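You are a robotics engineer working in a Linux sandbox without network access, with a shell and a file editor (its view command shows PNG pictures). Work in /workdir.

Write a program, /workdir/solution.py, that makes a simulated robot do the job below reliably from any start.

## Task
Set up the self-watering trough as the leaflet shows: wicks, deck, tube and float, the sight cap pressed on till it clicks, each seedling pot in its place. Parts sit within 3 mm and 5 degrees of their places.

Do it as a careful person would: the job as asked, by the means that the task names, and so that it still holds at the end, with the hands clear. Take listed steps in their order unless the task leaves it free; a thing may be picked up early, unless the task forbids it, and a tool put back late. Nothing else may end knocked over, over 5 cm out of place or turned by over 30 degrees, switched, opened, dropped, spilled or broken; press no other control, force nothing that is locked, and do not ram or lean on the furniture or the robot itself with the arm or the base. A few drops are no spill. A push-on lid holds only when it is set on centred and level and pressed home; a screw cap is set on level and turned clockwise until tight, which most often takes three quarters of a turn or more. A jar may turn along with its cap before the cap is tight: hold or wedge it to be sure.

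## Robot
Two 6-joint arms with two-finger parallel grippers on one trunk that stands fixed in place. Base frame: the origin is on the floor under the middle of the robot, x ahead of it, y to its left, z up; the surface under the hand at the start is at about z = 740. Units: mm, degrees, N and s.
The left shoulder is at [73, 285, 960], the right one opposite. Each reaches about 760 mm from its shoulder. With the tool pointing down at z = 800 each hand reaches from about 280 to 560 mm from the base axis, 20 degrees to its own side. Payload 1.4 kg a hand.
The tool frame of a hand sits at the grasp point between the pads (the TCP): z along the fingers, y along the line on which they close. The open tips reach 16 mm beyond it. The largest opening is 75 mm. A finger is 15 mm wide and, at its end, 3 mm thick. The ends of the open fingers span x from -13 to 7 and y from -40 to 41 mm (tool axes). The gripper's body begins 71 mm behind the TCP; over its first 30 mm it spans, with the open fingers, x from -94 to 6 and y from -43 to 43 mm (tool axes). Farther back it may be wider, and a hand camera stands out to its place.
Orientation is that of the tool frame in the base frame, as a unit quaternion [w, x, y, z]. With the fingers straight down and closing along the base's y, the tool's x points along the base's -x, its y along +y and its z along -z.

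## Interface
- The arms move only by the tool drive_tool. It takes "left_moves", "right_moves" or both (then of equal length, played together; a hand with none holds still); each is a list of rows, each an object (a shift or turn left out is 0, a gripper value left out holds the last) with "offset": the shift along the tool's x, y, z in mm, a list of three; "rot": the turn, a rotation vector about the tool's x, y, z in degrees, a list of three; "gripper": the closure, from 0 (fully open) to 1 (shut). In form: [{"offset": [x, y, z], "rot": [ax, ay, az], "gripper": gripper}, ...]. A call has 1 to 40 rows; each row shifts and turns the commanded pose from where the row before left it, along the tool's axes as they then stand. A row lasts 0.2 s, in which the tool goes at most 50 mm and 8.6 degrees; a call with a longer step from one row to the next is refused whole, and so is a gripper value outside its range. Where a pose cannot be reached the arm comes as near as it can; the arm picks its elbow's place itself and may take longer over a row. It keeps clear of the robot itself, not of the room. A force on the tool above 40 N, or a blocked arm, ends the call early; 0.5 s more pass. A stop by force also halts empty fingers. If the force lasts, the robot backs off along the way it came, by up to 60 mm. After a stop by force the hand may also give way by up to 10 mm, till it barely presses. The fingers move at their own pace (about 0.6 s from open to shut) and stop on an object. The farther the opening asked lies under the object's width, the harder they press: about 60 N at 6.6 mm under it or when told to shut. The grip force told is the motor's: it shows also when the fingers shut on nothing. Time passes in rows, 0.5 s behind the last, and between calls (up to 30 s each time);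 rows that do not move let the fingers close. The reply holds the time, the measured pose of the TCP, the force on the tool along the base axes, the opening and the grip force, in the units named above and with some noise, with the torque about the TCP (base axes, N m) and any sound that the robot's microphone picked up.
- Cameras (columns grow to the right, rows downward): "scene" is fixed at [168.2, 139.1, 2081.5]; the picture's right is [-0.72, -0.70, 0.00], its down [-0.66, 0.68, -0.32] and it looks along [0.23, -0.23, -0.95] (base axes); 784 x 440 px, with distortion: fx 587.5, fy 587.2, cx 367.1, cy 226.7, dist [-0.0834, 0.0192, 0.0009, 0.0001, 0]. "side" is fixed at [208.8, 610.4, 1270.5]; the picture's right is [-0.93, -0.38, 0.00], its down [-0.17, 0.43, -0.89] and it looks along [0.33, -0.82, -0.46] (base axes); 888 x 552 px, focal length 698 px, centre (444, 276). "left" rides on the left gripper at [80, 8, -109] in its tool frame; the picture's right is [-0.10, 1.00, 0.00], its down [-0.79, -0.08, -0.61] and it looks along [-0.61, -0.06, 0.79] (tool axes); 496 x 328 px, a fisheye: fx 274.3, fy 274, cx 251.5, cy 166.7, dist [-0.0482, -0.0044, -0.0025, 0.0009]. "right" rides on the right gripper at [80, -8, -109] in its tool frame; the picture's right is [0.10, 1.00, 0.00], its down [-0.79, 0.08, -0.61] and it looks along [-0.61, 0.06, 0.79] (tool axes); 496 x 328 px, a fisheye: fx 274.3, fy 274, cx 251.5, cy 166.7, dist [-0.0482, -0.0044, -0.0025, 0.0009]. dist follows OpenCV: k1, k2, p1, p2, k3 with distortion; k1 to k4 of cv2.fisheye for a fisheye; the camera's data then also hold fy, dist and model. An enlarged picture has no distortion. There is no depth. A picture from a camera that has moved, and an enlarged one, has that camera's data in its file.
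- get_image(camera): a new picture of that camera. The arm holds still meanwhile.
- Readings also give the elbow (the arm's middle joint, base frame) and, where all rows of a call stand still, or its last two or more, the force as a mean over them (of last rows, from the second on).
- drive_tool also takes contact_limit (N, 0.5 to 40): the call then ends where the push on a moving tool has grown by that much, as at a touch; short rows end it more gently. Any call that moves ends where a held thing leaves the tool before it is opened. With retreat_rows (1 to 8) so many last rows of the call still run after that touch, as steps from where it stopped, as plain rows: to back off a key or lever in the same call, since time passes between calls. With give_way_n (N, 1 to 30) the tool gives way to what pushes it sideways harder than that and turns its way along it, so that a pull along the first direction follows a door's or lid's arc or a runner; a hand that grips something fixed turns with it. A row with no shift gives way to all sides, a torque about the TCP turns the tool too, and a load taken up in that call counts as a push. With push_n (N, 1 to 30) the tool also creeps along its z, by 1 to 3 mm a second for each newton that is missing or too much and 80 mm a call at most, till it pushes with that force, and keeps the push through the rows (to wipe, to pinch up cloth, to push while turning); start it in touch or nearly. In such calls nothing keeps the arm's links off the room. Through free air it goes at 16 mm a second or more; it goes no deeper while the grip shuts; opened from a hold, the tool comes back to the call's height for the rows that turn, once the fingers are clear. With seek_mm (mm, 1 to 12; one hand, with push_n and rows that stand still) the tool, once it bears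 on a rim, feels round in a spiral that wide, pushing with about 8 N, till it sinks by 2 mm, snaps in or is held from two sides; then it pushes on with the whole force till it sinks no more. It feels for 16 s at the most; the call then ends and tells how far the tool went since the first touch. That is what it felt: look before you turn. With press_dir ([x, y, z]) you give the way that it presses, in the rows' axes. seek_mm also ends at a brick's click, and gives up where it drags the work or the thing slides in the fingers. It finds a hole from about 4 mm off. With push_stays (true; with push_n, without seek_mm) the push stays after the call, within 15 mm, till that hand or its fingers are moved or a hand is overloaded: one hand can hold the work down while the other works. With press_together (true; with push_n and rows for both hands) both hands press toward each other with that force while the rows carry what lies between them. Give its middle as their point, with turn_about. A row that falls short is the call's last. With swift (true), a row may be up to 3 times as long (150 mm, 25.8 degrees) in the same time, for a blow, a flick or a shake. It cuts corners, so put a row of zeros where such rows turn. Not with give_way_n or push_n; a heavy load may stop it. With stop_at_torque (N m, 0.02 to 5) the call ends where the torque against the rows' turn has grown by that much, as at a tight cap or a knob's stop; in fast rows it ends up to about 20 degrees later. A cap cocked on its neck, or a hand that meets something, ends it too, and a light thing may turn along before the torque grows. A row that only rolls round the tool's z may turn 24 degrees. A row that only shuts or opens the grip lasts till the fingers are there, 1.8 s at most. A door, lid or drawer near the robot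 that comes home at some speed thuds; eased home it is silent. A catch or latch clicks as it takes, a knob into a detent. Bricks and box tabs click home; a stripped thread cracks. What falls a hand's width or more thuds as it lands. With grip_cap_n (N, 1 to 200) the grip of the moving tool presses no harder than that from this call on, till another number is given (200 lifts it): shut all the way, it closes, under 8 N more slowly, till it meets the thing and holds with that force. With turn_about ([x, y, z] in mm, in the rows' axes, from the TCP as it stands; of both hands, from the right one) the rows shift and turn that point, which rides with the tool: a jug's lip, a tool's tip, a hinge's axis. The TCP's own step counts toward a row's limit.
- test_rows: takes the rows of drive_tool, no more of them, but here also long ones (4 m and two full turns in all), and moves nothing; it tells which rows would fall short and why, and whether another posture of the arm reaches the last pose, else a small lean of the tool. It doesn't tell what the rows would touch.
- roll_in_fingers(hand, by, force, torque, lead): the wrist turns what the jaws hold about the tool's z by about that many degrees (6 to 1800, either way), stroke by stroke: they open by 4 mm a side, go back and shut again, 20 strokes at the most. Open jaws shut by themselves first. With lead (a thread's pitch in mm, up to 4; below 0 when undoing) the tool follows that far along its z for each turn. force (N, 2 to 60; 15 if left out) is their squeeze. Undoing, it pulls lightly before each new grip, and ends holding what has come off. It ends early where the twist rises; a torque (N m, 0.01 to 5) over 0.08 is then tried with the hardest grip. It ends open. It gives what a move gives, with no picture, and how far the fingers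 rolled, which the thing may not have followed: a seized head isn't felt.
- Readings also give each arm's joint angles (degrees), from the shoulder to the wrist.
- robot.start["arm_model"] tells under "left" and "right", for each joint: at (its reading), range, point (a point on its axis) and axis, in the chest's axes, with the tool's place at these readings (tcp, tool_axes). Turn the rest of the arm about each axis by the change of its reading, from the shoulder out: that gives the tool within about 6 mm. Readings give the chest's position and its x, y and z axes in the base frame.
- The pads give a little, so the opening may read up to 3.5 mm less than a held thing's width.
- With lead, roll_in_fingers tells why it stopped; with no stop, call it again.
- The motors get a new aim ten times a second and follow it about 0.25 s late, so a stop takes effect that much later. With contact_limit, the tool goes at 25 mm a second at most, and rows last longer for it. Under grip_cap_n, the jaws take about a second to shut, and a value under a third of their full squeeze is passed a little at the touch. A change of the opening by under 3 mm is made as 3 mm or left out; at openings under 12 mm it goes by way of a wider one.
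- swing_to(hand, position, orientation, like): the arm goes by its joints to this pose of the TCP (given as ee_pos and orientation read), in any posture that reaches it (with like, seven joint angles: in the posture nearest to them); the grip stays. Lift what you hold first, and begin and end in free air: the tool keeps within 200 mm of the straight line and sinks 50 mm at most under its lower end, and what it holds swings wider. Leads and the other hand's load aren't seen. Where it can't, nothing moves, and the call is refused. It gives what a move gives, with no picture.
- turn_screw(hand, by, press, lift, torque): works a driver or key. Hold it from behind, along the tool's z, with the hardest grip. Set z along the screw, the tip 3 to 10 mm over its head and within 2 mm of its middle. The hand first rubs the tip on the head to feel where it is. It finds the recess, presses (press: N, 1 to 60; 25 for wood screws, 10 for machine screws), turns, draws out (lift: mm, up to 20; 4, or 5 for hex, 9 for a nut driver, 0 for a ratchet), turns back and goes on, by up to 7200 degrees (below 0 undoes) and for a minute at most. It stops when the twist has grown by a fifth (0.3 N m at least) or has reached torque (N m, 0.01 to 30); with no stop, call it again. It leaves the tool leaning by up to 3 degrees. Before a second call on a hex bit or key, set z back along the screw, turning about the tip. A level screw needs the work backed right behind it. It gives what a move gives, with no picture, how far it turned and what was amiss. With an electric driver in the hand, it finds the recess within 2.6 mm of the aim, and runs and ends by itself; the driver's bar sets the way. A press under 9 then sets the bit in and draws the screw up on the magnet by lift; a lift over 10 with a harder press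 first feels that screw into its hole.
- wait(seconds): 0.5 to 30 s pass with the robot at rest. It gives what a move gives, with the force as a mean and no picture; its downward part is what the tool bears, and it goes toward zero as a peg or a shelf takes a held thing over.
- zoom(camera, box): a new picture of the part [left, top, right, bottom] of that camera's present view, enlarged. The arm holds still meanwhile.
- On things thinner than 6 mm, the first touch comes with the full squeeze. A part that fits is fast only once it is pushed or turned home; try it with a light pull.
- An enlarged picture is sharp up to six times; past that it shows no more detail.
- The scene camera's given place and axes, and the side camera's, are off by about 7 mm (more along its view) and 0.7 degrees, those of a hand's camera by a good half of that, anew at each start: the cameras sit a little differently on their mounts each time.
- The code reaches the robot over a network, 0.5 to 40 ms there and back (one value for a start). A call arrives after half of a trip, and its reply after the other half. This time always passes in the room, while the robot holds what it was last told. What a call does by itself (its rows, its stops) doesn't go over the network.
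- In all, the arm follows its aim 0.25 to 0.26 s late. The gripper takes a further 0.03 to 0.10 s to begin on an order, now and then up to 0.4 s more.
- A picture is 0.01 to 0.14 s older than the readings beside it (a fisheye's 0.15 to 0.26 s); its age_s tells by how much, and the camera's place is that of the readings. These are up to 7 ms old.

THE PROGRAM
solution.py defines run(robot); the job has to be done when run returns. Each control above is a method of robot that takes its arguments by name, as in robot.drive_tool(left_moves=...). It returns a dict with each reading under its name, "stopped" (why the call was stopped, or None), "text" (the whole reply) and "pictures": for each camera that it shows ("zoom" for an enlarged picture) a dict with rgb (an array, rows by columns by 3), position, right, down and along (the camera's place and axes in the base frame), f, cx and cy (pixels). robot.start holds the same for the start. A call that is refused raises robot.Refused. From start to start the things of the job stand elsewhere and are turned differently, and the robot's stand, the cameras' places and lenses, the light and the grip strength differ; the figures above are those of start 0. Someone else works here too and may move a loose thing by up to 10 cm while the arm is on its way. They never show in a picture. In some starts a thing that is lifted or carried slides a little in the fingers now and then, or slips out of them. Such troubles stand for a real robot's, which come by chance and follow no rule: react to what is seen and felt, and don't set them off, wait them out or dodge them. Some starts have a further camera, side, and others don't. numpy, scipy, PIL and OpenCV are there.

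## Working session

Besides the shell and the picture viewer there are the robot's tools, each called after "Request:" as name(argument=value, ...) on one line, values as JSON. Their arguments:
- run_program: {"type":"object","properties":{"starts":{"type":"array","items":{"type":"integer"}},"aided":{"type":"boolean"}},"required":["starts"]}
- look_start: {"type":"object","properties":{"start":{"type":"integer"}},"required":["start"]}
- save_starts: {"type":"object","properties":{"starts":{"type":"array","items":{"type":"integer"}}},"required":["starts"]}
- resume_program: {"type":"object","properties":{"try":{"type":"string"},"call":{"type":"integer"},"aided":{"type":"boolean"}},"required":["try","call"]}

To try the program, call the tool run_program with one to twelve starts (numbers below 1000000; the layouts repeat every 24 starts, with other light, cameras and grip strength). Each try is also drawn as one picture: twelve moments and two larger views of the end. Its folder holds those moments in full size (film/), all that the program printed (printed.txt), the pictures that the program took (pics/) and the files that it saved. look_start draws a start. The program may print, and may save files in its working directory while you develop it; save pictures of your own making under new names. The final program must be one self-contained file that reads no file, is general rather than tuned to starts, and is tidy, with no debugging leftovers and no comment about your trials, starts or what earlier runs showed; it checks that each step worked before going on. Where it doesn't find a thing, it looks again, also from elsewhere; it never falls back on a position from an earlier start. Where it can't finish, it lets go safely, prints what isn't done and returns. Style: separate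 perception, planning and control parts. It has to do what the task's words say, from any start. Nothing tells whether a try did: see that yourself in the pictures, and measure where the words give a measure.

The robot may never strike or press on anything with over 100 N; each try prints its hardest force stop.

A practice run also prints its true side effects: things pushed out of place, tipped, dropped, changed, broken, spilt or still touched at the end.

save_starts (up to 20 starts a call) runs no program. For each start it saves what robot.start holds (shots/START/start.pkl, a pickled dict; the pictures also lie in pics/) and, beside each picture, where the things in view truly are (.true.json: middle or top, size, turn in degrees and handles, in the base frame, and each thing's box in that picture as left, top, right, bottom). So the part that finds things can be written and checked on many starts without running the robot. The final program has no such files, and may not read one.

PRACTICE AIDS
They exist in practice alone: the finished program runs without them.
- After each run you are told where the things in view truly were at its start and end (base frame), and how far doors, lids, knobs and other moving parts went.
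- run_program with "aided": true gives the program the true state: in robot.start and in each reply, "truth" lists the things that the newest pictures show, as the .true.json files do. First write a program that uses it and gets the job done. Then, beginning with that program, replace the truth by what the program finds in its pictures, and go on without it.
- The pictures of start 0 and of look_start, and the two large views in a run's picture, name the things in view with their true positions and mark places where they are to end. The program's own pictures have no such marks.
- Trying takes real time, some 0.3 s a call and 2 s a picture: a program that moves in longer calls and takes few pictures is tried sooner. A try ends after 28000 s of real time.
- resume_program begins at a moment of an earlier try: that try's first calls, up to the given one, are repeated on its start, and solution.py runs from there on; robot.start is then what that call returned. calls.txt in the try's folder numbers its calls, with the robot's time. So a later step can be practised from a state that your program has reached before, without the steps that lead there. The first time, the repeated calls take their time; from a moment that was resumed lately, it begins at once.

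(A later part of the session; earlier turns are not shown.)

```bash
cd /workdir; cat > src/e_teyes.py <<'EOF'


# ======================================================================================
# Perception: asking the cameras
# ======================================================================================

class Eyes:
    """Takes pictures and brings the bench up to date from them."""

    def __init__(self, robot, bench, hands):
        self.bench, self.belief, self.hands = bench, bench.belief, hands
        self.scene = Camera(robot, "scene", Belief())
        self.overhead = self.last_survey = None

    def survey(self):
        """Looks over the whole table with the scene camera, in tiles that are fine enough for the small parts."""
        n = int(np.clip(np.ceil((self.scene.pose[2, 3] - TABLE) / self.scene.lens["f"] / 1.3), 2, 4))
        tile = self.scene.size / n
        view = plan_view([self.scene.zoom(tile * corner - tile / 30, tile * corner + tile * 31 / 30)
                          for corner in itertools.product(range(n), repeat=2)])
        self.overhead = self.overhead or Node(self.belief, None, view.told, variances((7, 7, 12), 0.7))
        self.last_survey = self.bench.survey(self.overhead, view, [hand.outline() for hand in self.hands])
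        self.map_clutter()

    def map_clutter(self):
        self.last_survey.eye = self.overhead.pose
        self.bench.clutter = Clutter(self.last_survey)

    def find_fingers(self, hand):
        """Measures where the hand's camera sits from the outline of the empty fingers."""
        view = hand.camera.look_at(apply(hand.pose, [(0, 0, 12), (-10, 0, -40)]), hand.gap / 2 + 14)
        fit = fit_shape(view, finger_outline(hand.gap), *self.belief.expect(hand.camera, hand.tool))
        if fit and fit.found > 0.6:
            self.belief.update(hand.camera, hand.tool, fit)
        return bool(fit) and fit.found > 0.6

    def picture(self, hand, things, margin):
        """A picture that shows the things whole."""
        return hand.camera.look_at(np.vstack([apply(t.pose, t.kind.corners()) for t in things]), margin)

    def screens(self, hand, thing):
        """What may hide the thing from the hand's camera."""
        back, others = inv(hand.camera.pose), [t for t in self.bench.things if t.state != "lost" and t is not thing]
        doubt = [0.6 + 2 * np.sqrt(np.trace(self.belief.expect(thing, t)[1][:3, :3]) / 3) for t in others]
        return [(hand_shape(round(hand.gap * 2) / 2), back @ hand.pose, 0.8)] + [
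            (t.kind.screen, back @ t.pose, min(grow, 3)) for t, grow in zip(others, doubt)
            if np.linalg.norm(t.middle - thing.middle) < 220 + t.kind.radius]

    def measure(self, hand, view, thing):
        """Fits the thing in a picture. True: found; False: it isn't there; None: too little of it is in sight."""
        screens = self.screens(hand, thing)
        T, covariance = self.belief.expect(hand.camera, thing)
        samples = Samples(view, thing.kind.shape, T, screens)
        if len(samples) < 14:
            return None
        for shaken in (thing.shake(), 12 * thing.shake()):
            fit = fit_shape(view, thing.kind.shape, T, 1.5 * covariance + shaken, screens)
            if fit and fit.count >= 14 and fit.found >= thing.kind.evidence:
                fit.blurred(variances(0.08, 0.08))
                if fit.surprise(T, covariance) > 20:
                    thing.doubt(shaken)
                self.belief.update(hand.camera, thing, fit)
                return True
        return False

    def check_ends(self, hand, view, thing):
        """Turns the thing's estimate round if the picture shows it the other way round."""
        screens, back = self.screens(hand, thing), inv(hand.camera.pose)
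        covariance = 1.5 * self.belief.expect(hand.camera, thing)[1] + thing.shake()
        poses = thing.pose, thing.kind.turned_round(thing.pose)
        fits = [fit_shape(view, thing.kind.shape, back @ pose, covariance, screens) for pose in poses]
        if fits[1] and fits[1].score > (fits[0].score if fits[0] else 0) + 0.03:
            thing.rest(poses[1], 6, 3)
EOF
cat > src/i_handle.py <<'EOF'


# ======================================================================================
# Control: taking, carrying and placing parts
# ======================================================================================

class Trouble(Exception):
    """A step didn't go as planned; the bench has to be looked over again."""


class Handler:
    """Carries out hops, checking each stage by sight and touch."""

    def __init__(self, bench, eyes, planner, hands):
        self.bench, self.eyes, self.planner, self.hands = bench, eyes, planner, hands

    # ---- travelling

    def balls(self, hand):
        balls = hand_balls(hand.gap)
        if hand.held:
            part = hand.held.kind.balls()
            balls = np.vstack([balls, np.c_[apply(hand.held.local, part[:, :3]), part[:, 3]]])
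        return balls

    def swing(self, hand, q, gap=None):
        """Travels to the joint angles through free air."""
        room = self.planner.room()
        for _ in range(3):
            way = find_way(room, hand.arm, hand.joints, q, self.balls(hand))
            arrived = hand.follow(way[1:], 25 if hand.held else 35, gap)
            self.check_grip(hand)
            if arrived:
                return
            hand.go(shifted(hand.pose, 15 * UP))
        raise Trouble("the arm doesn't get through")

    def travel(self, hand, pose, gap=None):
        for other in self.hands:
            if other is not hand:
                self.park(other)
        self.swing(hand, hand.arm.solve(pose)[0], gap)
        hand.settle(pose, 2.5, 2)

    def park(self, hand):
        if np.abs(hand.joints - hand.parked).max() > 8:
            self.swing(hand, hand.parked)

    def check_grip(self, hand):
        if hand.held and hand.gap < hand.held_gap - 4:
            thing, hand.held = hand.held, None
            thing.state = "lost"
            raise Trouble(f"the {thing.kind.name} slipped out of the fingers")

    # ---- looking

    def sight(self, hand, thing):
        """Makes sure that a loose thing and its neighbours are where they are thought to be."""
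        near = [t for t in self.bench.standing([thing, self.bench.leaflet])
                if t.state == "loose" and np.linalg.norm(t.middle - thing.middle) < 110 + t.kind.radius]
        for t in [thing] + near:
            t.doubt(t.shake() / 8)
        spread = np.sqrt(np.trace(self.bench.belief.expect(hand.camera, thing)[1][:3, :3]))
        view = self.eyes.picture(hand, [thing], 12 + 2 * spread)
        if thing.kind.two_ended and not thing.sighted:
            self.eyes.check_ends(hand, view, thing)
        if not self.eyes.measure(hand, view, thing):
            thing.refute()
            raise Trouble(f"the {thing.kind.name} isn't where it was")
        thing.sighted = True
        view = self.eyes.picture(hand, [thing], 110)
        missing = [t for t in near if self.eyes.measure(hand, view, t) is False and t.in_full_view(hand.camera, view)]
        if missing and not all(t.rechecked for t in missing):
            for t in missing:
                t.rechecked = True
            raise Trouble(f"the {missing[0].kind.name} may have been moved")

    def measure_held(self, hand):
        thing = hand.held
        thing.doubt(thing.shake() / 16)
        if self.eyes.measure(hand, self.eyes.picture(hand, [thing], 8), thing) is False:
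            raise Trouble(f"the {thing.kind.name} isn't seen in the fingers")

    # ---- taking

    def approach(self, thing, hop):
        """Brings the open hand over the thing and looks at it."""
        gap, kind = opening(hop.grasp, hop.source), thing.kind
        top = max(prism[-1] for prism in kind.prisms(thing.pose))
        rise = max(top - hop.take[2, 3] + 30, 45)
        self.travel(hop.hand, hover_pose(self.planner.room(), hop.hand.arm, hop.take, rise, hand_balls(gap)), min(gap + 20, FULL_GAP))
        self.sight(hop.hand, thing)

    def take(self, thing, hop):
        hand, kind, gap = hop.hand, thing.kind, opening(hop.grasp, hop.source)
        grasp = inv(thing.pose) @ hop.take
        top = max(prism[-1] for prism in kind.prisms(thing.pose))
        above = shifted(hop.take, max(top - hop.take[2, 3] + 20, 20) * UP)
        hand.go(shifted(above, max(hand.pose[2, 3] - above[2, 3], 0) * UP), gap=gap)
        hand.settle(above)
        for height in (min(above[2, 3] - hop.take[2, 3], 25), 0):
            if self.eyes.measure(hand, self.eyes.picture(hand, [thing], 8), thing) is False:
                hand.go(above)
                raise Trouble(f"the {kind.name} isn't where it was")
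            hand.settle(shifted(thing.pose @ grasp, height * UP), 0.8)
        self.eyes.measure(hand, self.eyes.picture(hand, [thing], 8), thing)
        hand.settle(thing.pose @ grasp, 0.7)
        hand.close(kind.squeeze)
        if not -4 < hand.gap - hop.grasp.width < 3:
            hand.open(gap)
            hand.go(above)
            raise Trouble(f"the fingers didn't close well on the {kind.name}")
        thing.grip(hand.tool, hop.grasp)
        hand.held, hand.held_gap = thing, hand.gap
        hand.go(shifted(hand.pose, hop.source.rise * UP))
        self.check_grip(hand)
        self.measure_held(hand)

    # ---- placing

    def holding_at(self, hand, pose):
        """The tool's pose that brings the held part to a pose; a round part keeps its present spin."""
        thing = hand.held
        if thing.kind.round:
            pose = frame(turn_onto(thing.pose[:3, 2], pose[:3, 2]) @ thing.pose[:3, :3], pose[:3, 3])
        return pose @ inv(thing.local)

    def carry(self, hand, sites):
        """Takes the held part to a place above the best of the sites."""
        placing = self.planner.placing(hand.held, hand, sites)
        if placing:
            self.travel(hand, shifted(placing[1], placing[0].rise * UP))
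        return placing and placing[0]

    def release(self, hand, site):
        thing, hand.held = hand.held, None
        hand.open(min(hand.gap + 2 * site.play + 1, FULL_GAP))
        top = max(prism[-1] for prism in thing.kind.prisms(thing.pose))
        hand.go(shifted(hand.pose, max(top - hand.pose[2, 3] + 25, 25) * UP), 8)

    def set_down(self, hand, site):
        """Lowers the held part onto the table and lets it go."""
        thing = hand.held
        self.measure_held(hand)
        hand.settle(self.holding_at(hand, shifted(site.pose, 5 * UP)), 0.8)
        hand.settle(self.holding_at(hand, shifted(site.pose, -0.5 * UP)), 0.8, 2)
        pose = shifted(site.pose, (thing.pose - site.pose)[:3, 3] * (1, 1, 0))
        thing.rest(pose, 3, 4)
        self.release(hand, site)

    def align(self, hand, seat, height, within):
        """Holds the part `height` over its seat, looking and correcting until it is centred there."""
        thing = hand.held
        for _ in range(6):
            hand.settle(self.holding_at(hand, shifted(seat.pose, height * UP)), within / 2, 5)
            view = hand.camera.look_at(seat.outline(thing), 8)
            for t in (seat.guide, thing):
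                self.eyes.measure(hand, view, t)
            self.check_grip(hand)
            if seat.miss(thing) < within:
                return True
        return False

    def insert(self, hand, site):
        """Leads the held part through its seat's openings, one after the other, and lets it go there."""
        thing, seat = hand.held, site.seat
        self.measure_held(hand)
        for t in dict.fromkeys((self.bench.trough, seat.guide)):
            t.doubt(t.shake() / 8)
            if self.eyes.measure(hand, self.eyes.picture(hand, [t], 10), t) is False:
                raise Trouble(f"the {t.kind.name} isn't where it was")
        end = site.pose[2, 3] - seat.pose[2, 3]
        for height, within in seat.gates:
            self.align(hand, seat, height + 3, within)
        hand.settle(self.holding_at(hand, shifted(seat.pose, end * UP)), 1.0, 3)
        self.eyes.measure(hand, self.eyes.picture(hand, [thing], 8), thing)
        thing.seat(seat)
        self.release(hand, site)
        self.eyes.measure(hand, self.eyes.picture(hand, [thing], 8), thing)
EOF
cat > src/j_job.py <<'EOF'


# ======================================================================================
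# The job
# ======================================================================================

class Job:
    def __init__(self, robot):
        self.bench = Bench()
        self.hands = [Hand(robot, side, self.bench.belief) for side in ("left", "right")]
        self.eyes = Eyes(robot, self.bench, self.hands)
        self.planner = Planner(self.bench, self.hands)
        self.handler = Handler(self.bench, self.eyes, self.planner, self.hands)

    def prepare(self):
        for hand in self.hands:
            for gap in (75, 40):
                hand.open(gap)
                self.eyes.find_fingers(hand)
            hand.follow(np.linspace(hand.joints, hand.parked, 13)[1:])
        self.eyes.survey()
        trough = self.bench.trough
        hand = min(self.hands, key=lambda h: np.linalg.norm(h.arm.base - trough.middle))
        self.handler.travel(hand, viewpoint(self.planner.room(), hand.arm, trough.middle, 260), FULL_GAP)
        self.handler.sight(hand, trough)
        self.eyes.map_clutter()

    def survey(self):
        for hand in self.hands:
            self.handler.park(hand)
        self.eyes.survey()

    def fetch(self, things, seats):
        """Brings one of the things to one of the seats."""
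        seen = set()
        while True:
            plan = self.planner.next_hop(things, [site for seat in seats for site in seat.sites()])
            if not plan:
                raise Trouble(f"no way to bring the {things[0].kind.name} to its place")
            thing, hop = plan
            if (thing, hop.hand) not in seen:
                self.handler.approach(thing, hop)
                seen.add((thing, hop.hand))
                continue
            if np.linalg.norm(twist_between(hop.hand.pose, hop.take)[3:]) > 12 * DEG or (thing, hop.hand) != self.last:
                self.handler.approach(thing, hop)
            self.handler.take(thing, hop)
            seen.clear()
            site = self.handler.carry(hop.hand, hop.target.seat.sites() if hop.target.seat else [hop.target])
            if not site:
                raise Trouble("no way to place")
            if site.seat:
                self.handler.insert(hop.hand, site)
                return thing, site.seat
            self.handler.set_down(hop.hand, site)

    def step(self, things, seats):
        for _ in range(4):
            try:
                return self.fetch(things, seats)
            except Trouble as trouble:
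                print("Looking again:", trouble)
                if any(h.held for h in self.hands):
                    raise
                self.survey()
        raise Trouble("gave up")

    def run(self):
        b = self.bench
        self.prepare()
        wicks, seats = list(b.wicks), [Seat(b.trough, x, FLOOR, [(10, 1.2)], 62, 2.5, ((0, 0), (4, 1), (7, 3))) for x in WICK_SEATS]
        while wicks:
            wick, seat = self.step(wicks, seats)
            wicks.remove(wick), seats.remove(seat)
        self.step([b.deck], [Seat(b.trough, 0, LEDGE, [(12, 0.8)], 24, 5, ((0, 0),))])
        self.step([b.tube], [Seat(b.deck, TUBE_SEAT, FLOOR - LEDGE, [(45.6, 0.4), (10, 0.8)], 62, 4, ((0, 0), (4, 1)))])
        self.step([b.float], [Seat(b.tube, 0, 0, [(70, 0.5)], 80, 4, ((0, 0), (8, 0.5)))])
        self.step([b.cap], [Seat(b.tube, 0, 60, [(28, 1.5), (10, 0.3)], 38, 4, ((0, 0),))])
        for c in ("yellow", "pink", "blue"):
            self.step([b.pots[c]], [Seat(b.deck, POT_SEATS[c], -26, [(30, 1.0)], 40, 2.5, ((0, 0), (5, 0.7), (10, 1.5), (17, 3)))])
        for hand in self.hands:
            self.handler.park(hand)


def run(robot):
    Job(robot).run()
EOF
python3 - <<'EOF'
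s=open('src/j_job.py').read()
s=s.replace("                seen.add((thing, hop.hand))\n","                seen.add((thing, hop.hand))\n                self.last = thing, hop.hand\n")
open('src/j_job.py','w').write(s)

s=open('src/f_plan.py').read()
s=s.replace('''class Hop:''','''class Seat:
    """A part's place in the thing that guides it there.

    `gates` are the heights over that place at which the part's foot meets an opening, each with the
    miss that the opening forgives; `drops` are the heights at which it may be let go, each with a penalty.
    """

    def __init__(self, guide, x, z, gates, rise, play, drops):
        self.guide, self.local, self.gates = guide, frame(None, (x, 0, z)), gates
        self.rise, self.play, self.drops = rise, play, drops

    @property
    def pose(self):
        return self.guide.pose @ self.local

    def sites(self):
        return [Site(shifted(self.pose, drop * UP), self.rise - drop, self.play, penalty, self) for drop, penalty in self.drops]

    def outline(self, thing):
        """Points round the held part and the opening that it is about to enter."""
        mouth = apply(self.pose, ring_points(thing.kind.radius + 12, self.gates[0][0] - 8, n=8))
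        return np.vstack([apply(thing.pose, thing.kind.corners())] + [mouth] * thing.kind.round)

    def miss(self, thing):
        """How far the part's foot is off to the side; a lean counts a little, too."""
        T = inv(self.pose) @ thing.pose
        feet = apply(T, [(0, 0, 0)] if thing.kind.round else [(-100, 0, 0), (100, 0, 0)]) - (
            0 if thing.kind.round else np.array([(-100, 0, 0), (100, 0, 0)]))
        return max(np.hypot(*feet.T[:2]).max(), 20 * np.hypot(*T[:2, 2]))

    def height(self, thing):
        return (inv(self.pose) @ thing.pose)[2, 3]


class Hop:''')
s=s.replace('''    return [Site(pose, play=play, penalty=(7 - play) / 3) for pose in poses for play in (7.0, 4.0)]''','''    return [Site(pose, play=play, penalty=(7 - play) / 3) for pose in poses for play in (7.0, 4.0)]''')
open('src/f_plan.py','w').write(s)

s=open('src/e_survey.py').read()
s=s.replace('''        self.refuted = []          # places where it seemed to be from afar, but wasn't
''','''        self.refuted = []          # places where it seemed to be from afar, but wasn't
        self.sighted = self.rechecked = False
''')
s=s.replace('''        self.state = "loose"


class Bench''','''        self.state = "loose"

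    def grip(self, tool, grasp):
        """Hands the part over to a tool whose pads have centred and squared it."""
        T = inv(tool.pose) @ self.pose
        pads = frame(None, Grasp.PAD)
        width, centre = grasp.pose[:3, 1], apply(grasp.pose, Grasp.PAD)
        across = T[:3, :3] @ width
        if self.kind.round and abs(width[2]) < 0.5:
            square = turn_onto(T[:3, 2], T[:3, 2] * (1, 0, 1))
        else:
            square = turn_onto(across, (0, np.sign(across[1]), 0))
        T = pads @ frame(square) @ inv(pads) @ T
        self.state = "held"
        self.put(tool, shifted(T, -apply(T, centre) * (0, 1, 0)), variances(0.25, 0.4))
        self.doubt(self.shake() / 4)

    def seat(self, seat):
        self.put(seat.guide, seat.local, variances((0.8, 0.8, 0.6), 0.7 if self.kind.round else 0.3))
        self.state = "seated"

    def shake(self):
        """How the part may have moved unnoticed, as the covariance of its twist."""
        if self.state == "held":
            A = adjoint(inv(self.local) @ frame(None, Grasp.PAD))
            return A @ variances((2, 0.3, 2), (1, 4, 1)) @ A.T
        if self.state == "seated":
            return variances((0.7, 0.7, 1.5), 1.2 if self.kind.round else 0.5)
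        lean = 1.0 if self.kind is FLOAT or self.lying else 0.1
        return level_variances(self.pose, (2.5, 2.5, 0.1), (lean, lean, 4 if self.kind.round else 1))

    def refute(self):
        if not self.sighted:
            self.refuted.append(self.middle)
        self.state, self.sighted = "lost", False

    def in_full_view(self, camera, view):
        X = apply(inv(camera.pose) @ self.pose, self.kind.corners())
        return bool(view.holds(view.project(X)).all() and (X[:, 2] > 20).all())


class Bench''')
open('src/e_survey.py','w').write(s)

s=open('src/c_edges.py').read()
s=s.replace('''        self.info, self.pull = soften @ self.info, soften @ self.pull
        return self
''','''        self.info, self.pull = soften @ self.info, soften @ self.pull
        return self

    def surprise(self, T, covariance):
        """The squared distance, in standard deviations, from an expected pose."""
        pull = self.info @ twist_between(T, self.pose) + self.pull
        step = np.linalg.solve(np.eye(6) + self.info @ covariance, pull)
        return step @ covariance @ step
''')
open('src/c_edges.py','w').write(s)

s=open('src/b_parts.py').read()
s=s.replace("def hand_shape(gap):","@functools.lru_cache(None)\ndef hand_shape(gap):")
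s=s.replace("self.round, self.far_shape = bool(steps), far_shape or shape","self.round, self.far_shape, self.screen, self.evidence = bool(steps), far_shape or shape, shape, 0.4")
open('src/b_parts.py','w').write(s)
s=open('src/a_geometry.py').read()
s=s.replace("import itertools\n","import functools\nimport itertools\n")
open('src/a_geometry.py','w').write(s)
s=open('src/h_hand.py').read()
s=s.replace("        self.held = None\n","        self.held = self.held_gap = None\n        self.parked = np.array([80 * np.sign(self.arm.base[1]), -5, 95, 75, 0, 0])\n")
s=s.replace('''    @property
    def gap(self):''','''    @property
    def joints(self):
        return self.tool.q + self.tool.error

    def outline(self):
        """The arm as a line of points."""
        pose, points, _ = self.arm.chain(self.joints)
        return np.vstack([points[:5], pose[:3, 3]])

    @property
    def gap(self):''')
open('src/h_hand.py','w').write(s)
EOF
cat > dev/log.py <<'EOF'
import pickle as _pk, time as _time, traceback as _tb
np.set_printoptions(precision=2,suppress=True,linewidth=200)
_F=open('out.txt','w'); _S=dict(n=0,calls=0,truth=[],job=None)
def P(*a): print(*a,file=_F,flush=True)
def _dg(d): return d/np.r_[1,1,1,DEG,DEG,DEG]
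_fit=fit_shape
def fit_shape(view,shape,T,cov,screens=()):
    f=_fit(view,shape,T,cov,screens); _S['last']=(view,shape,T,cov,screens,f); return f
_measure=Eyes.measure
def _m(self,hand,view,thing):
    _S['last']=None; before=thing.pose; T0,c0=self.belief.expect(hand.camera,thing); r=_measure(self,hand,view,thing)
    if _S['last']:
        _,shape,T,cov,screens,f=_S['last']; _S['n']+=1; n=_S['n']
        d=(hand.camera.pose[:3,:3]@(f.pose[:3,3]-T0[:3,3])) if f else None
        P(f"  m{n} c{view.call} {thing.kind.name}/{thing.state} {r}",f"n{f.count} found {f.found:.2f} score {f.score:.2f} sur {f.surprise(T0,c0):.0f} d {d} lean {angle_between(f.pose[:3,2],T0[:3,2]):.1f} at {thing.pose[:3,3]}" if f else '')
        _pk.dump(dict(call=view.call,f=view.f,centre=view.centre,kind=thing.kind.name,T=T,cov=cov,fit=f and f.pose,gap=hand.gap,cam=hand.camera.pose,tool=hand.pose,
            screens=[(next((t.kind.name for t in self.bench.things if t.kind.screen is s),'hand'),p,g) for s,p,g in screens]),_M); _M.flush()
    return r
_M=open('meas.pkl','wb')
Eyes.measure=_m
_zoom=Camera.zoom
def _z(self,*a):
    v=_zoom(self,*a); v.call=_S['calls']; return v
Camera.zoom=_z
def _trace(cls,name,fmt=lambda *a,**k:''):
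    f=getattr(cls,name)
    def g(self,*a,**k):
        P(f"{name} [c{_S['calls']}]",fmt(self,*a,**k)); return f(self,*a,**k)
    setattr(cls,name,g)
def _tl(T): return f"az {heading(-T[:3,0]):.0f} tilt {-np.arctan2(T[2,0],-T[2,2])/DEG:.0f} at {T[:3,3].round()}"
_trace(Handler,'approach',lambda s,t,h:f"{t.kind.name} {h.hand.side} {_tl(h.take)} -> {_tl(h.leave)} {'seat' if h.target.seat else 'stop'}")
_trace(Handler,'take',lambda s,t,h:f"{t.kind.name} {h.hand.side} {_tl(h.take)} w {h.grasp.width} play {h.source.play}")
_trace(Handler,'insert',lambda s,h,si:f"{_tl(h.pose)} drop {si.pose[2,3]-si.seat.pose[2,3]:.0f} gap {h.gap}")
_trace(Handler,'set_down',lambda s,h,si:f"{_tl(h.pose)} gap {h.gap}")
_trace(Handler,'align',lambda s,h,se,z,w:f"{z}")
_trace(Handler,'release',lambda s,h,si:f"F {h.force}")
_trace(Eyes,'survey')
_miss=Seat.miss
def _ms(self,thing):
    r=_miss(self,thing); T=inv(self.pose)@thing.pose; P(f"   miss {r:.2f} rel {self.pose[:3,:3]@T[:3,3]} lean {np.hypot(*T[:2,2])/DEG:.1f}"); return r
Seat.miss=_ms
_settle=Hand.settle
def _st(self,pose,*a,**k):
    c=_S['calls']; r=_settle(self,pose,*a,**k); d=twist_between(self.pose,pose)
    if VERBOSE: P(f"   settle {_S['calls']-c} left {self.pose[:3,:3]@d[:3]} {np.linalg.norm(d[3:])/DEG:.1f} F {self.force}")
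    return r
Hand.settle=_st
VERBOSE=True
class _Rob:
    def __init__(s,r): s.r=r; s.start=r.start; s.Refused=r.Refused
    def __getattr__(s,n):
        def call(**k):
            _S['calls']+=1; r=getattr(s.r,n)(**k)
            if r.get('stopped'): P('   STOP',_S['calls'],r['stopped'])
            if any(w in r['text'] for w in('sound','click','thud','hear')): P('   SOUND',_S['calls'],[l for l in r['text'].split('\n') if any(w in l for w in('sound','click','thud','hear'))])
            if r.get('truth'): _S['truth']=r['truth']
            return r
        return call
_run=run
_print=print
def print(*a,**k):
    _print(*a,**k)
    if 'file' not in k: _print('!!',*a,file=_F,flush=True)
def run(robot):
    try: _run(_Rob(robot))
    except Exception: P(_tb.format_exc()); _print(_tb.format_exc()[-400:])
EOF
python3 dev/build.py dev/log.py
```

```text
(no output)
```

Request:
run_program(starts=[3])

```text
start 3: the program ran to its end; ended at 351 s after 275 calls; force stops 0; side effects: wt tube is still touched; picture: runs/012_start3/film.png
truly, at the start (base frame, mm): watering trough middle [536.0, -190.0, 771.0], turned -88.0 degrees; clay wick middle [386.0, -249.0, 758.0], turned -36.0 degrees; clay wick middle [439.0, -251.0, 758.0], turned -81.0 degrees; clay wick middle [422.0, -218.0, 758.0], turned -65.0 degrees; pot deck middle [559.0, 136.0, 754.0], turned 141.0 degrees; level tube middle [266.0, -261.0, 775.0], turned 39.0 degrees; level float middle [334.0, -137.0, 789.0], turned -82.0 degrees; pink seedling pot middle [502.0, -426.0, 787.0], turned -95.0 degrees; yellow seedling pot middle [419.0, -472.0, 787.0], turned 170.0 degrees; blue seedling pot middle [388.0, -312.0, 787.0], turned -120.0 degrees; sight cap middle [419.0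, -150.0, 755.0], turned 22.0 degrees; parts block middle [329.0, -94.0, 748.0], turned -82.0 degrees; filter screen middle [438.0, -565.0, 757.0], turned -90.0 degrees; valve wheel middle [348.0, -615.0, 753.0], turned -90.0 degrees; filter bowl middle [533.0, -580.0, 767.0], turned -90.0 degrees
truly, at the end (base frame, mm): watering trough middle [536.0, -190.0, 771.0], turned -88.0 degrees; clay wick middle [533.0, -95.0, 767.0], turned -97.0 degrees; clay wick middle [534.0, -149.0, 766.0], turned -81.0 degrees; clay wick middle [537.0, -230.0, 766.0], turned -65.0 degrees; pot deck middle [537.0, -189.0, 804.0], turned -88.0 degrees; level tube middle [264.0, -261.0, 830.0], turned 40.0 degrees; level float middle [334.0, -137.0, 789.0], turned -82.0 degrees; pink seedling pot middle [502.0, -426.0, 787.0], turned -95.0 degrees; yellow seedling pot middle [419.0, -472.0, 787.0], turned 170.0 degrees; blue seedling pot middle [388.0, -312.0, 787.0], turned -120.0 degrees; sight cap middle [419.0, -150.0, 755.0], turned 22.0 degrees; parts block middle [329.0, -94.0, 748.0], turned -82.0 degrees; filter screen middle [438.0, -565.0, 757.0], turned -90.0 degrees; valve wheel middle [348.0, -615.0, 753.0], turned -90.0 degrees; plant carton back bottom flap middle [332.0, 620.0, 751.0], turned to 0.0 degrees (shut 90.0, open 0.0); plant carton right bottom flap middle [336.0, 585.0, 744.0], turned to -0.0 degrees (shut 90.0, open 0.0)
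truly, parts that move: plant carton back bottom flap turns from 90 (shut) to 0 (open) degrees: 0 at the start, 0 to 0 on the way, 0 at the end; plant carton right bottom flap turns from 90 (shut) to 0 (open) degrees: -0 at the start, -0 to -0 on the way, -0 at the end; plant carton back wall turns from 90 (shut) to 0 (open) degrees: 178 at the start, 178 to 178 on the way, 178 at the end
Looking again: the arm doesn't get through
l(hand, shifted(placing[1], placing[0].rise * UP))
    ~~~~~~~~~~~^^^^^^^^^^^^^^^^^^^^^^^^^^^^^^^^^^^^^^^^^^^^^^^^^
  File "solution.py", line 1712, in travel
    self.swing(hand, hand.arm.solve(pose)[0], gap)
    ~~~~~~~~~~^^^^^^^^^^^^^^^^^^^^^^^^^^^^^^^^^^^^
  File "solution.py", line 1706, in swing
    raise Trouble("the arm doesn't get through")
<run_path>.Trouble: the arm doesn't get through
```

```bash
cd /workdir; head -100 runs/012_start3/out.txt | cut -c1-170; echo ...; tail -42 runs/012_start3/out.txt | head -22 | cut -c1-200
```

```text
survey [c10] 
   settle 1 left [-1.16 -0.24  0.9 ] 0.2 F [-1.2 -0.5  0.6]
  m1 c22 trough/loose True n314 found 0.92 score 0.65 sur 19 d [32.23  0.36 -0.2 ] lean 1.9 at [ 529.7  -183.65  739.86]
  m2 c23 wick/loose True n56 found 1.00 score 0.69 sur 6 d [ 1.1  -0.26 -2.2 ] lean 1.1 at [ 429.85 -245.94  739.51]
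  m3 c23 sight cap/loose True n149 found 0.73 score 0.45 sur 3 d [-1.17  0.39  0.96] lean 3.1 at [ 386.3  -153.4   755.64]
approach [c23] wick right az 10 tilt 22 at [ 409. -213.  777.] -> az 10 tilt 22 at [ 525. -224.  786.] seat
   settle 0 left [ 0.66 -1.13  1.24] 0.8 F [ 0.8  0.5 -0.9]
  m4 c25 wick/loose True n72 found 1.00 score 0.66 sur 6 d [ 0.25 -2.29 -2.55] lean 0.8 at [ 415.9  -217.04  739.61]
  m5 c26 trough/loose True n140 found 0.95 score 0.68 sur 1 d [-0.4  -1.08 -0.55] lean 0.2 at [ 529.15 -187.89  740.3 ]
  m6 c26 parts block/loose True n36 found 1.00 score 0.55 sur 8 d [-0.48 -1.2   2.  ] lean 0.3 at [320.5  -95.82 740.8 ]
  m7 c26 blue pot/loose True n102 found 0.81 score 0.49 sur 2 d [-1.47 -1.57  0.11] lean 0.2 at [ 383.05 -313.43  740.01]
  m8 c26 wick/loose True n74 found 1.00 score 0.68 sur 3 d [ 0.97  0.51 -1.06] lean 0.1 at [ 380.97 -249.4   739.32]
  m9 c26 wick/loose True n70 found 1.00 score 0.67 sur 8 d [ 2.3   0.34 -1.77] lean 0.2 at [ 436.02 -251.43  738.5 ]
  m10 c26 sight cap/loose True n149 found 0.59 score 0.38 sur 1 d [-0.24 -0.33  0.77] lean 0.2 at [ 388.88 -160.06  756.09]
take [c26] wick right az 10 tilt 22 at [ 413. -218.  777.] w 14 play 7.0
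   settle 4 left [0.47 0.05 0.86] 0.3 F [ 0.1 -0.7 -0.2]
  m11 c32 wick/loose True n68 found 1.00 score 0.66 sur 0 d [-0.04  0.25 -0.37] lean 0.2 at [ 416.93 -217.77  739.53]
   settle 2 left [ 0.36 -0.14  0.04] 0.2 F [0.2 0.8 0.1]
  m12 c35 wick/loose True n68 found 1.00 score 0.67 sur 1 d [-0.02  0.7   0.12] lean 0.1 at [ 416.84 -217.59  739.55]
   settle 4 left [0.65 0.06 0.49] 0.2 F [-0.3  0.4  0.1]
  m13 c40 wick/loose True n70 found 0.99 score 0.62 sur 0 d [0.16 0.27 0.31] lean 0.1 at [ 416.88 -217.58  739.56]
   settle 3 left [ 0.3  -0.51  0.33] 0.2 F [-1.1  0.4 -0.5]
  m14 c46 wick/held True n42 found 1.00 score 0.72 sur 1 d [-0.68 -0.18  0.45] lean 1.4 at [ 414.19 -217.98  766.97]
   settle 2 left [-0.24  1.77  2.11] 0.2 F [-3.3  0.  -1.2]
insert [c49] az 10 tilt 20 at [ 529. -231.  846.] drop 0 gap 12.9
  m15 c50 wick/held True n43 found 1.00 score 0.71 sur 3 d [-1.21 -0.34  1.29] lean 1.7 at [ 531.55 -230.65  809.15]
  m16 c51 trough/loose True n358 found 0.96 score 0.71 sur 1 d [ 0.72 -0.82  1.17] lean 0.2 at [ 529.27 -188.08  740.34]
align [c51] 13
   settle 5 left [0.88 0.53 2.03] 0.3 F [ 0.7  0.3 -0.1]
  m17 c57 trough/loose True n15 found 1.00 score 0.73 sur 3 d [-0.87 -0.3   2.22] lean 0.1 at [ 529.36 -187.9   740.38]
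   miss 0.68 rel [ 0.05 -0.68  8.67] lean 0.2
   settle 2 left [ 0.3  -0.29  0.37] 0.3 F [-0.7  0.4  0.8]
release [c60] F [-0.7  0.4  0.8]
approach [c63] wick right az 20 tilt 22 at [ 432. -252.  776.] -> az 20 tilt 22 at [ 524. -149.  786.] seat
   settle 0 left [ 0.28 -0.49 -2.05] 0.4 F [-0.6  0.4 -0.7]
  m18 c65 wick/loose True n68 found 1.00 score 0.68 sur 1 d [-1.56  0.64 -0.02] lean 0.4 at [ 435.68 -250.81  738.55]
  m19 c66 trough/loose True n152 found 0.80 score 0.58 sur 4 d [ 1.58 -0.34 -1.  ] lean 0.1 at [ 530.7  -188.17  740.24]
  m20 c66 parts block/loose True n23 found 1.00 score 0.63 sur 1 d [ 0.49 -1.   -0.01] lean 0.1 at [321.09 -96.16 741.03]
  m21 c66 blue pot/loose True n121 found 0.78 score 0.50 sur 0 d [ 0.3   0.28 -0.11] lean 0.1 at [ 383.42 -313.48  740.45]
  m22 c66 wick/loose True n74 found 1.00 score 0.67 sur 1 d [ 0.35  0.42 -0.56] lean 0.1 at [ 381.58 -249.14  739.11]
  m23 c66 sight cap/loose True n149 found 0.68 score 0.45 sur 0 d [ 0.25 -0.45 -0.06] lean 0.2 at [ 389.72 -160.26  755.94]
take [c66] wick right az 20 tilt 22 at [ 432. -252.  776.] w 14 play 7.0
   settle 2 left [-0.35 -0.31  0.32] 0.2 F [0.  0.1 0.3]
  m24 c70 wick/loose True n74 found 0.97 score 0.64 sur 1 d [-0.89  1.21  0.26] lean 0.4 at [ 435.5  -250.85  738.99]
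   settle 4 left [0.83 0.82 0.84] 0.3 F [-0.4 -0.1 -0.5]
  m25 c75 wick/loose True n74 found 0.97 score 0.64 sur 1 d [-0.06 -1.01  0.29] lean 0.3 at [ 435.44 -250.92  739.05]
   settle 4 left [-1.44 -1.28 -1.19] 0.3 F [ 2.2  1.1 -0.6]
  m26 c80 wick/loose True n70 found 1.00 score 0.63 sur 1 d [-0.27  1.4   0.72] lean 0.2 at [ 435.56 -250.81  739.09]
   settle 4 left [-0.37  0.1  -0.66] 0.1 F [-0.3  0.2  1. ]
  m27 c87 wick/held True n49 found 1.00 score 0.68 sur 2 d [-1.15 -0.3   0.89] lean 1.6 at [ 433.36 -251.26  768.3 ]
   settle 1 left [ 0.57 -0.87  0.08] 0.2 F [-0.1 -0.7  0.2]
insert [c89] az 20 tilt 21 at [ 528. -148.  849.] drop 0 gap 12.9
  m28 c90 wick/held True n53 found 1.00 score 0.70 sur 2 d [-0.93 -0.47  1.11] lean 1.8 at [ 528.27 -148.4   810.59]
  m29 c91 trough/loose True n356 found 0.96 score 0.71 sur 0 d [0.69 0.84 0.85] lean 0.2 at [ 530.67 -188.17  740.15]
align [c91] 13
   settle 5 left [-0.62  0.16  1.09] 0.2 F [0.7 0.2 0.1]
  m30 c97 trough/loose True n19 found 0.95 score 0.72 sur 1 d [1.03 0.07 0.84] lean 0.0 at [ 531.33 -187.87  740.17]
   miss 0.44 rel [ 0.42 -0.26 10.39] lean 0.2
   settle 2 left [ 0.08 -0.46 -0.82] 0.1 F [0.5 0.3 0.7]
release [c100] F [0.5 0.3 0.7]
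approach [c103] wick right az 70 tilt 15 at [ 381. -251.  777.] -> az 20 tilt 15 at [524. -91. 786.] seat
   settle 0 left [ 0.27 -0.26 -2.21] 0.3 F [ 0.9  0.6 -0.6]
  m31 c105 wick/loose True n61 found 1.00 score 0.68 sur 1 d [-0.62  1.02 -0.68] lean 0.4 at [ 382.74 -248.58  739.02]
  m32 c106 trough/loose True n50 found 1.00 score 0.77 sur 1 d [ 0.23 -0.08 -0.8 ] lean 0.2 at [ 531.85 -188.08  740.16]
  m33 c106 parts block/loose True n44 found 1.00 score 0.62 sur 0 d [ 0.22 -0.46  0.01] lean 0.1 at [322.27 -96.22 741.02]
  m34 c106 blue pot/loose True n109 found 0.85 score 0.59 sur 1 d [ 0.74  0.31 -0.1 ] lean 0.1 at [ 385.11 -313.26  740.49]
  m35 c106 sight cap/loose True n149 found 0.62 score 0.42 sur 1 d [ 0.77  0.84 -0.43] lean 0.4 at [ 391.56 -159.64  755.71]
take [c106] wick right az 70 tilt 15 at [ 382. -251.  777.] w 14 play 7.0
   settle 4 left [ 1.26 -0.11  0.71] 0.3 F [ 0.6 -0.1 -0.4]
  m36 c112 wick/loose True n57 found 0.96 score 0.66 sur 1 d [-0.64  1.42  0.44] lean 0.4 at [ 382.91 -248.67  739.16]
   settle 4 left [-0.94 -0.31 -1.48] 0.3 F [-0.8 -0.3 -1.1]
  m37 c117 wick/loose True n50 found 1.00 score 0.69 sur 0 d [-0.26  0.26  0.16] lean 0.1 at [ 382.9  -248.66  739.17]
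   settle 4 left [-0.26 -0.3   0.47] 0.3 F [-0.7  0.   0. ]
  m38 c122 wick/loose True n40 found 1.00 score 0.69 sur 0 d [-0.4   0.93  0.21] lean 0.2 at [ 382.92 -248.59  739.18]
   settle 1 left [-0.38  0.15  0.48] 0.2 F [ 0.3  0.  -0.7]
  m39 c126 wick/held True n45 found 1.00 score 0.67 sur 2 d [-0.33 -1.06  0.67] lean 1.4 at [ 381.46 -248.72  766.94]
   settle 0 left [ 1.58 -0.51 -0.53] 0.5 F [1.2 0.7 0.2]
insert [c127] az 10 tilt 13 at [524. -90. 848.] drop 0 gap 12.9
  m40 c128 wick/held True n48 found 0.96 score 0.66 sur 5 d [-1.51 -0.43  2.06] lean 2.2 at [525.08 -90.   812.02]
  m41 c129 trough/loose True n355 found 0.93 score 0.67 sur 1 d [1.13 0.22 1.62] lean 0.2 at [ 532.66 -187.53  740.19]
align [c129] 13
   settle 5 left [ 0.77 -0.18 -0.52] 0.4 F [-3.7 -1.4 -0.3]
  m42 c135 trough/loose True n31 found 0.55 score 0.43 sur 2 d [2.96 0.05 1.34] lean 0.4 at [ 533.16 -187.47  740.19]
   miss 3.06 rel [-2.95 -0.55 11.93] lean 0.7
   settle 5 left [-0.81 -0.55 -2.56] 0.4 F [-0.2 -0.6  0.7]
  m43 c141 trough/loose True n45 found 0.56 score 0.41 sur 4 d [-2.06 -2.36  1.62] lean 0.2 at [ 532.85 -187.78  740.22]
   miss 3.83 rel [ 3.09  2.36 13.97] lean 0.5
   settle 1 left [-0.04 -0.15  0.4 ] 0.3 F [ 4.6  2.4 -0.4]
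  m44 c143 trough/loose True n35 found 0.66 score 0.49 sur 1 d [ 0.05  0.42 -0.76] lean 0.1 at [ 532.7  -187.83  740.21]
   miss 0.64 rel [-0.05 -0.63 12.46] lean 0.2
   settle 3 left [-0.14  0.57 -0.48] 0.1 F [-1.9  0.4  1.8]
release [c147] F [-1.9  0.4  1.8]
approach [c150] deck left az 51 tilt 15 at [550. 136. 766.] -> az -105 tilt 15 at [414.  78. 766.] stop
   settle 1 left [-0.5  -0.6  -0.68] 0.2 F [-1.1  0.   1.5]
  m45 c155 deck/loose True n223 found 1.00 score 0.67 sur 26 d [ 2.63  3.76 -2.04] lean 4.7 at [568.45 125.72 739.98]
approach [c156] deck left az 49 tilt 29 at [565. 122. 765.] -> az -90 tilt 29 at [413.  80. 765.] stop
   settle 1 left [-0.1  -1.05  0.69] 0.1 F [ 4.7 -3.  -0.1]
  m46 c159 deck/loose True n224 found 1.00 score 0.70 sur 1 d [-0.1  -0.58  0.37] lean 0.3 at [568.55 125.39 739.98]
take [c160] deck left az 49 tilt 29 at [565. 122. 765.] w 12 play 7.0
   settle 4 left [ 0.14 -0.99  2.21] 0.3 F [-0.2 -0.2  0.5]
...
release [c245] F [0.6 0.8 1.4]
  m64 c248 deck/seated True n144 found 0.96 score 0.82 sur 0 d [ 0.07 -0.36 -0.03] lean 0.2 at [ 535.39 -200.28  790.05]
approach [c248] tube right az 10 tilt 22 at [ 262. -267.  807.] -> az 0 tilt 22 at [ 534. -298.  820.] seat
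   settle 1 left [-11.7   -1.36  -8.26] 1.0 F [-0.3  0.4 -0.6]
  m65 c251 tube/loose True n117 found 0.93 score 0.72 sur 3 d [-3.63 -2.21 -1.77] lean 1.0 at [ 266.61 -266.9   739.89]
  m66 c252 parts block/loose True n90 found 1.00 score 0.59 sur 11 d [ 2.78  0.78 -1.24] lean 0.9 at [ 331.52 -100.58  740.2 ]
  m67 c252 blue pot/loose True n98 found 0.85 score 0.50 sur 10 d [ 4.89  0.98 -1.22] lean 0.2 at [ 390.43 -320.62  740.15]
take [c252] tube right az 10 tilt 22 at [ 264. -268.  808.] w 24 play 7.0
   settle 1 left [ 0.49 -0.46 -0.15] 0.2 F [0.2 0.5 0.3]
  m68 c255 tube/loose True n119 found 0.97 score 0.71 sur 1 d [-2.81 -0.24 -1.02] lean 0.5 at [ 267.48 -267.44  740.78]
   settle 3 left [0.22 0.21 0.28] 0.2 F [-1.6  0.7 -0.7]
  m69 c259 tube/loose True n117 found 0.97 score 0.71 sur 0 d [-0.49 -0.57 -0.25] lean 0.1 at [ 267.52 -267.48  740.77]
   settle 2 left [-0.02 -0.3  -0.12] 0.2 F [ 0.  -0.7  0.2]
  m70 c262 tube/loose True n119 found 0.95 score 0.71 sur 1 d [-1.87 -0.3  -0.9 ] lean 0.4 at [ 267.59 -267.44  740.72]
   settle 4 left [ 0.5  -0.41  0.48] 0.3 F [ 0.4 -0.3 -0.7]
  m71 c269 tube/held True n99 found 0.97 score 0.75 sur 2 d [-1.7  -0.51  0.1 ] lean 0.3 at [ 265.18 -268.44  768.69]
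!! Looking again: the arm doesn't get through
Traceback (most recent call last):
  File "solution.py", line 2003, in run
    try: _run(_Rob(robot))
         ~~~~^^^^^^^^^^^^^
  File "solution.py", line 1936, in run
```

View /workdir/runs/012_start3/film.png

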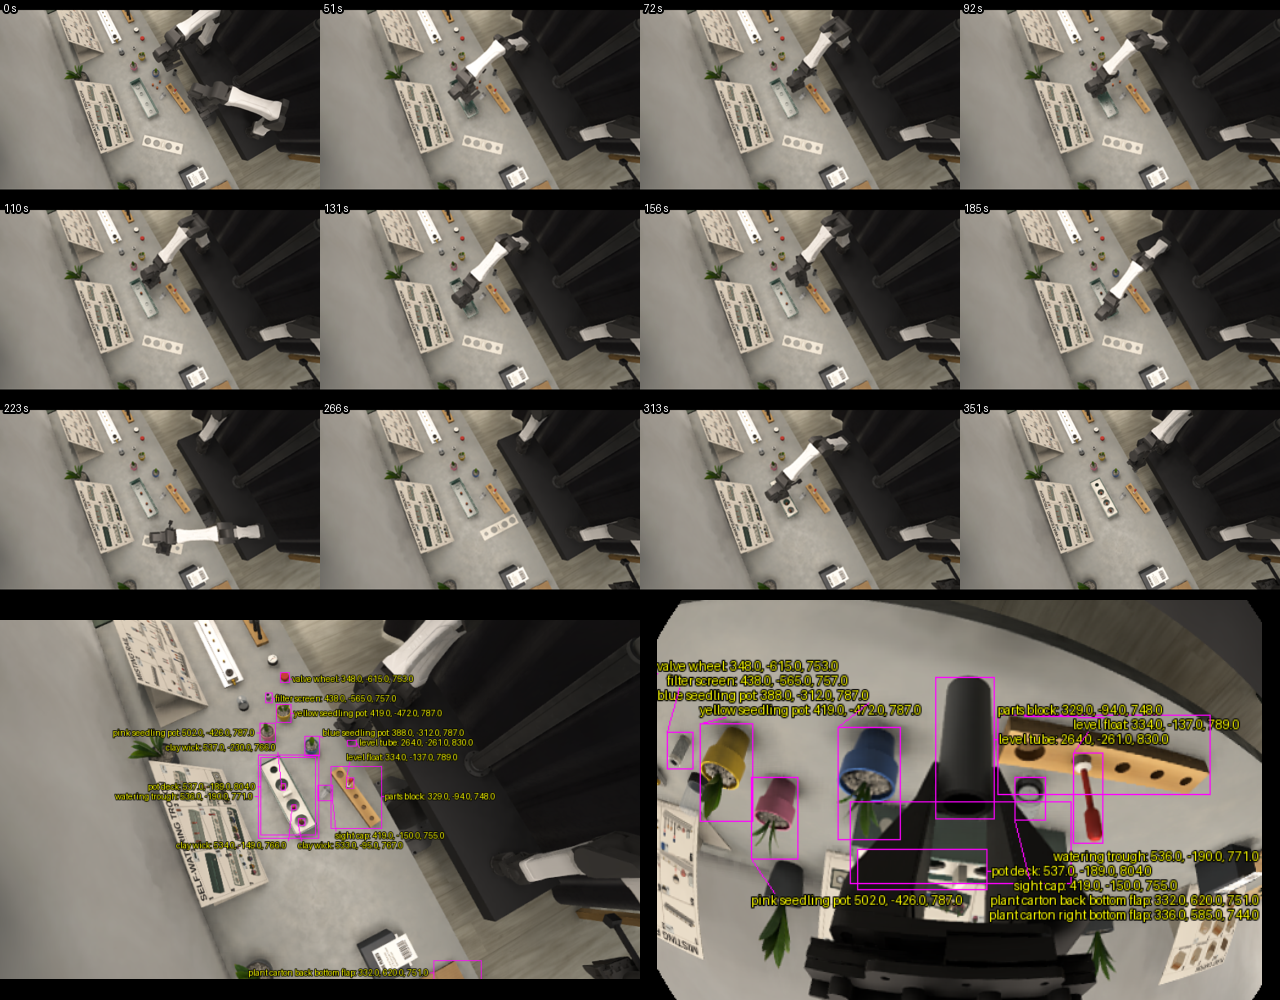

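```bash
cd /workdir; cat > dev/e_servo.py <<'EOF'
import pickle as _pk
def run(robot):
    b=Belief(); h=Hand(robot,'right',b); L=[]; F=open('out.txt','w')
    T=frame(tool_rotation(10,25),(540,-220,900)); q0=h.arm.solve(T)[0]
    h.follow(np.linspace(h.joints,q0,8)[1:])
    def step(q,tag,wait=False):
        d=twist_between(h.command,h.arm.pose(q)); h.send([{"offset":d[:3].tolist(),"rot":(d[3:]/DEG).tolist()}])
        a=h.tool.q.copy(); t=h.reply['time']; told=h.tool.told; w=None
        if wait: h.reply=robot.wait(seconds=1.0); w=h._readings()
        L.append((tag,q.copy(),a,told,t,w,h.force))
    step(q0,'s',True)
    amp=np.array([.06,.06,.08,.15,.15,.2]); q=q0.copy()
    for sgn,n in((1,12),(-1,20),(1,16),(-1,8)):
        for i in range(n): q=q+sgn*amp; step(q,'ramp',i%4==3)
    rng=np.random.default_rng(0)
    for i in range(30): q=q0+rng.standard_normal(6)*amp*12; step(q,'rand',i%3==0)
    _pk.dump((L,h.arm.__dict__),open('data.pkl','wb'))
    # keep-out near the shoulder
    h.follow([h.arm.solve(frame(tool_rotation(10,20),(400,-260,900)))[0]])
    for x,z,tilt in((264,830,22),(264,900,22),(264,960,22),(264,900,0),(230,860,22),(300,900,22),(300,900,50)):
        G=frame(tool_rotation(10,tilt),(x,-261,z)); d=twist_between(h.command,G)
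        r=robot.test_rows(right_moves=[{"offset":d[:3].tolist(),"rot":(d[3:]/DEG).tolist()}]); print(x,z,tilt,np.round(h.arm.solve(G)[0]),np.round(h.arm.solve(G)[1]),r['text'][:400],file=F)
    print(h.arm.limits,h.arm.base,h.reply['text'],file=F); F.close()
EOF
python3 dev/build.py dev/e_servo.py
```

```text
(no output)
```

Request:
run_program(starts=[3,5])

```text
start 3: the program ran to its end; ended at 111 s after 121 calls; force stops 0; side effects: none; picture: runs/013_start3/film.png
truly, at the start (base frame, mm): watering trough middle [536.0, -190.0, 771.0], turned -88.0 degrees; clay wick middle [386.0, -249.0, 758.0], turned -36.0 degrees; clay wick middle [439.0, -251.0, 758.0], turned -81.0 degrees; clay wick middle [422.0, -218.0, 758.0], turned -65.0 degrees; pot deck middle [559.0, 136.0, 754.0], turned 141.0 degrees; level tube middle [266.0, -261.0, 775.0], turned 39.0 degrees; level float middle [334.0, -137.0, 789.0], turned -82.0 degrees; pink seedling pot middle [502.0, -426.0, 787.0], turned -95.0 degrees; yellow seedling pot middle [419.0, -472.0, 787.0], turned 170.0 degrees; blue seedling pot middle [388.0, -312.0, 787.0], turned -120.0 degrees; sight cap middle [419.0, -150.0, 755.0], turned 22.0 degrees; parts block middle [329.0, -94.0, 748.0], turned -82.0 degrees; filter screen middle [438.0, -565.0, 757.0], turned -90.0 degrees; valve wheel middle [348.0, -615.0, 753.0], turned -90.0 degrees; filter bowl middle [533.0, -580.0, 767.0], turned -90.0 degrees
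truly, at the end (base frame, mm): watering trough middle [536.0, -190.0, 771.0], turned -88.0 degrees; clay wick middle [386.0, -249.0, 758.0], turned -36.0 degrees; clay wick middle [439.0, -251.0, 758.0], turned -81.0 degrees; clay wick middle [422.0, -218.0, 758.0], turned -65.0 degrees; pot deck middle [559.0, 136.0, 754.0], turned 141.0 degrees; level tube middle [266.0, -261.0, 775.0], turned 39.0 degrees; level float middle [334.0, -137.0, 789.0], turned -82.0 degrees; pink seedling pot middle [502.0, -426.0, 787.0], turned -95.0 degrees; yellow seedling pot middle [419.0, -472.0, 787.0], turned 170.0 degrees; blue seedling pot middle [388.0, -312.0, 787.0], turned -120.0 degrees; sight cap middle [419.0, -150.0, 755.0], turned 22.0 degrees; parts block middle [329.0, -94.0, 748.0], turned -82.0 degrees; filter screen middle [438.0, -565.0, 757.0], turned -90.0 degrees; filter bowl middle [533.0, -580.0, 767.0], turned -90.0 degrees; valve wheel middle [348.0, -615.0, 753.0], turned -90.0 degrees; trough leaflet middle [802.0, -178.0, 873.0], turned -92.0 degrees

start 5: the program ran to its end; ended at 106 s after 121 calls; force stops 0; side effects: none; picture: runs/013_start5/film.png
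truly, at the start (base frame, mm): watering trough middle [492.0, -89.0, 771.0], turned 91.0 degrees; clay wick middle [360.0, -334.0, 758.0], turned 29.0 degrees; clay wick middle [600.0, -108.0, 758.0], turned -74.0 degrees; clay wick middle [465.0, -322.0, 758.0], turned 50.0 degrees; pot deck middle [403.0, 181.0, 754.0], turned 140.0 degrees; level tube middle [470.0, -411.0, 775.0], turned 95.0 degrees; level float middle [275.0, -111.0, 789.0], turned -96.0 degrees; pink seedling pot middle [278.0, -390.0, 787.0], turned 141.0 degrees; yellow seedling pot middle [371.0, -397.0, 787.0], turned -145.0 degrees; blue seedling pot middle [368.0, -126.0, 787.0], turned -124.0 degrees; sight cap middle [380.0, -36.0, 755.0], turned 133.0 degrees; parts block middle [280.0, -68.0, 748.0], turned -96.0 degrees; address label middle [413.0, 390.0, 815.0], turned -90.0 degrees; filter screen middle [388.0, -565.0, 757.0], turned -90.0 degrees; label feeder middle [439.0, 390.0, 777.0], turned -90.0 degrees; valve wheel middle [298.0, -615.0, 753.0], turned -90.0 degrees
truly, at the end (base frame, mm): watering trough middle [492.0, -89.0, 771.0], turned 91.0 degrees; clay wick middle [360.0, -334.0, 758.0], turned 29.0 degrees; clay wick middle [600.0, -108.0, 758.0], turned -74.0 degrees; clay wick middle [465.0, -322.0, 758.0], turned 50.0 degrees; pot deck middle [403.0, 181.0, 754.0], turned 140.0 degrees; level tube middle [470.0, -411.0, 775.0], turned 95.0 degrees; level float middle [275.0, -111.0, 789.0], turned -96.0 degrees; pink seedling pot middle [278.0, -390.0, 787.0], turned 141.0 degrees; yellow seedling pot middle [371.0, -397.0, 787.0], turned -145.0 degrees; blue seedling pot middle [368.0, -126.0, 787.0], turned -124.0 degrees; sight cap middle [380.0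, -36.0, 755.0], turned 133.0 degrees; parts block middle [280.0, -68.0, 748.0], turned -96.0 degrees; filter screen middle [388.0, -565.0, 757.0], turned -90.0 degrees; filter bowl middle [483.0, -580.0, 767.0], turned -90.0 degrees; trough leaflet middle [745.0, -145.0, 873.0], turned -97.0 degrees; address label middle [413.0, 390.0, 815.0], turned -90.0 degrees
```

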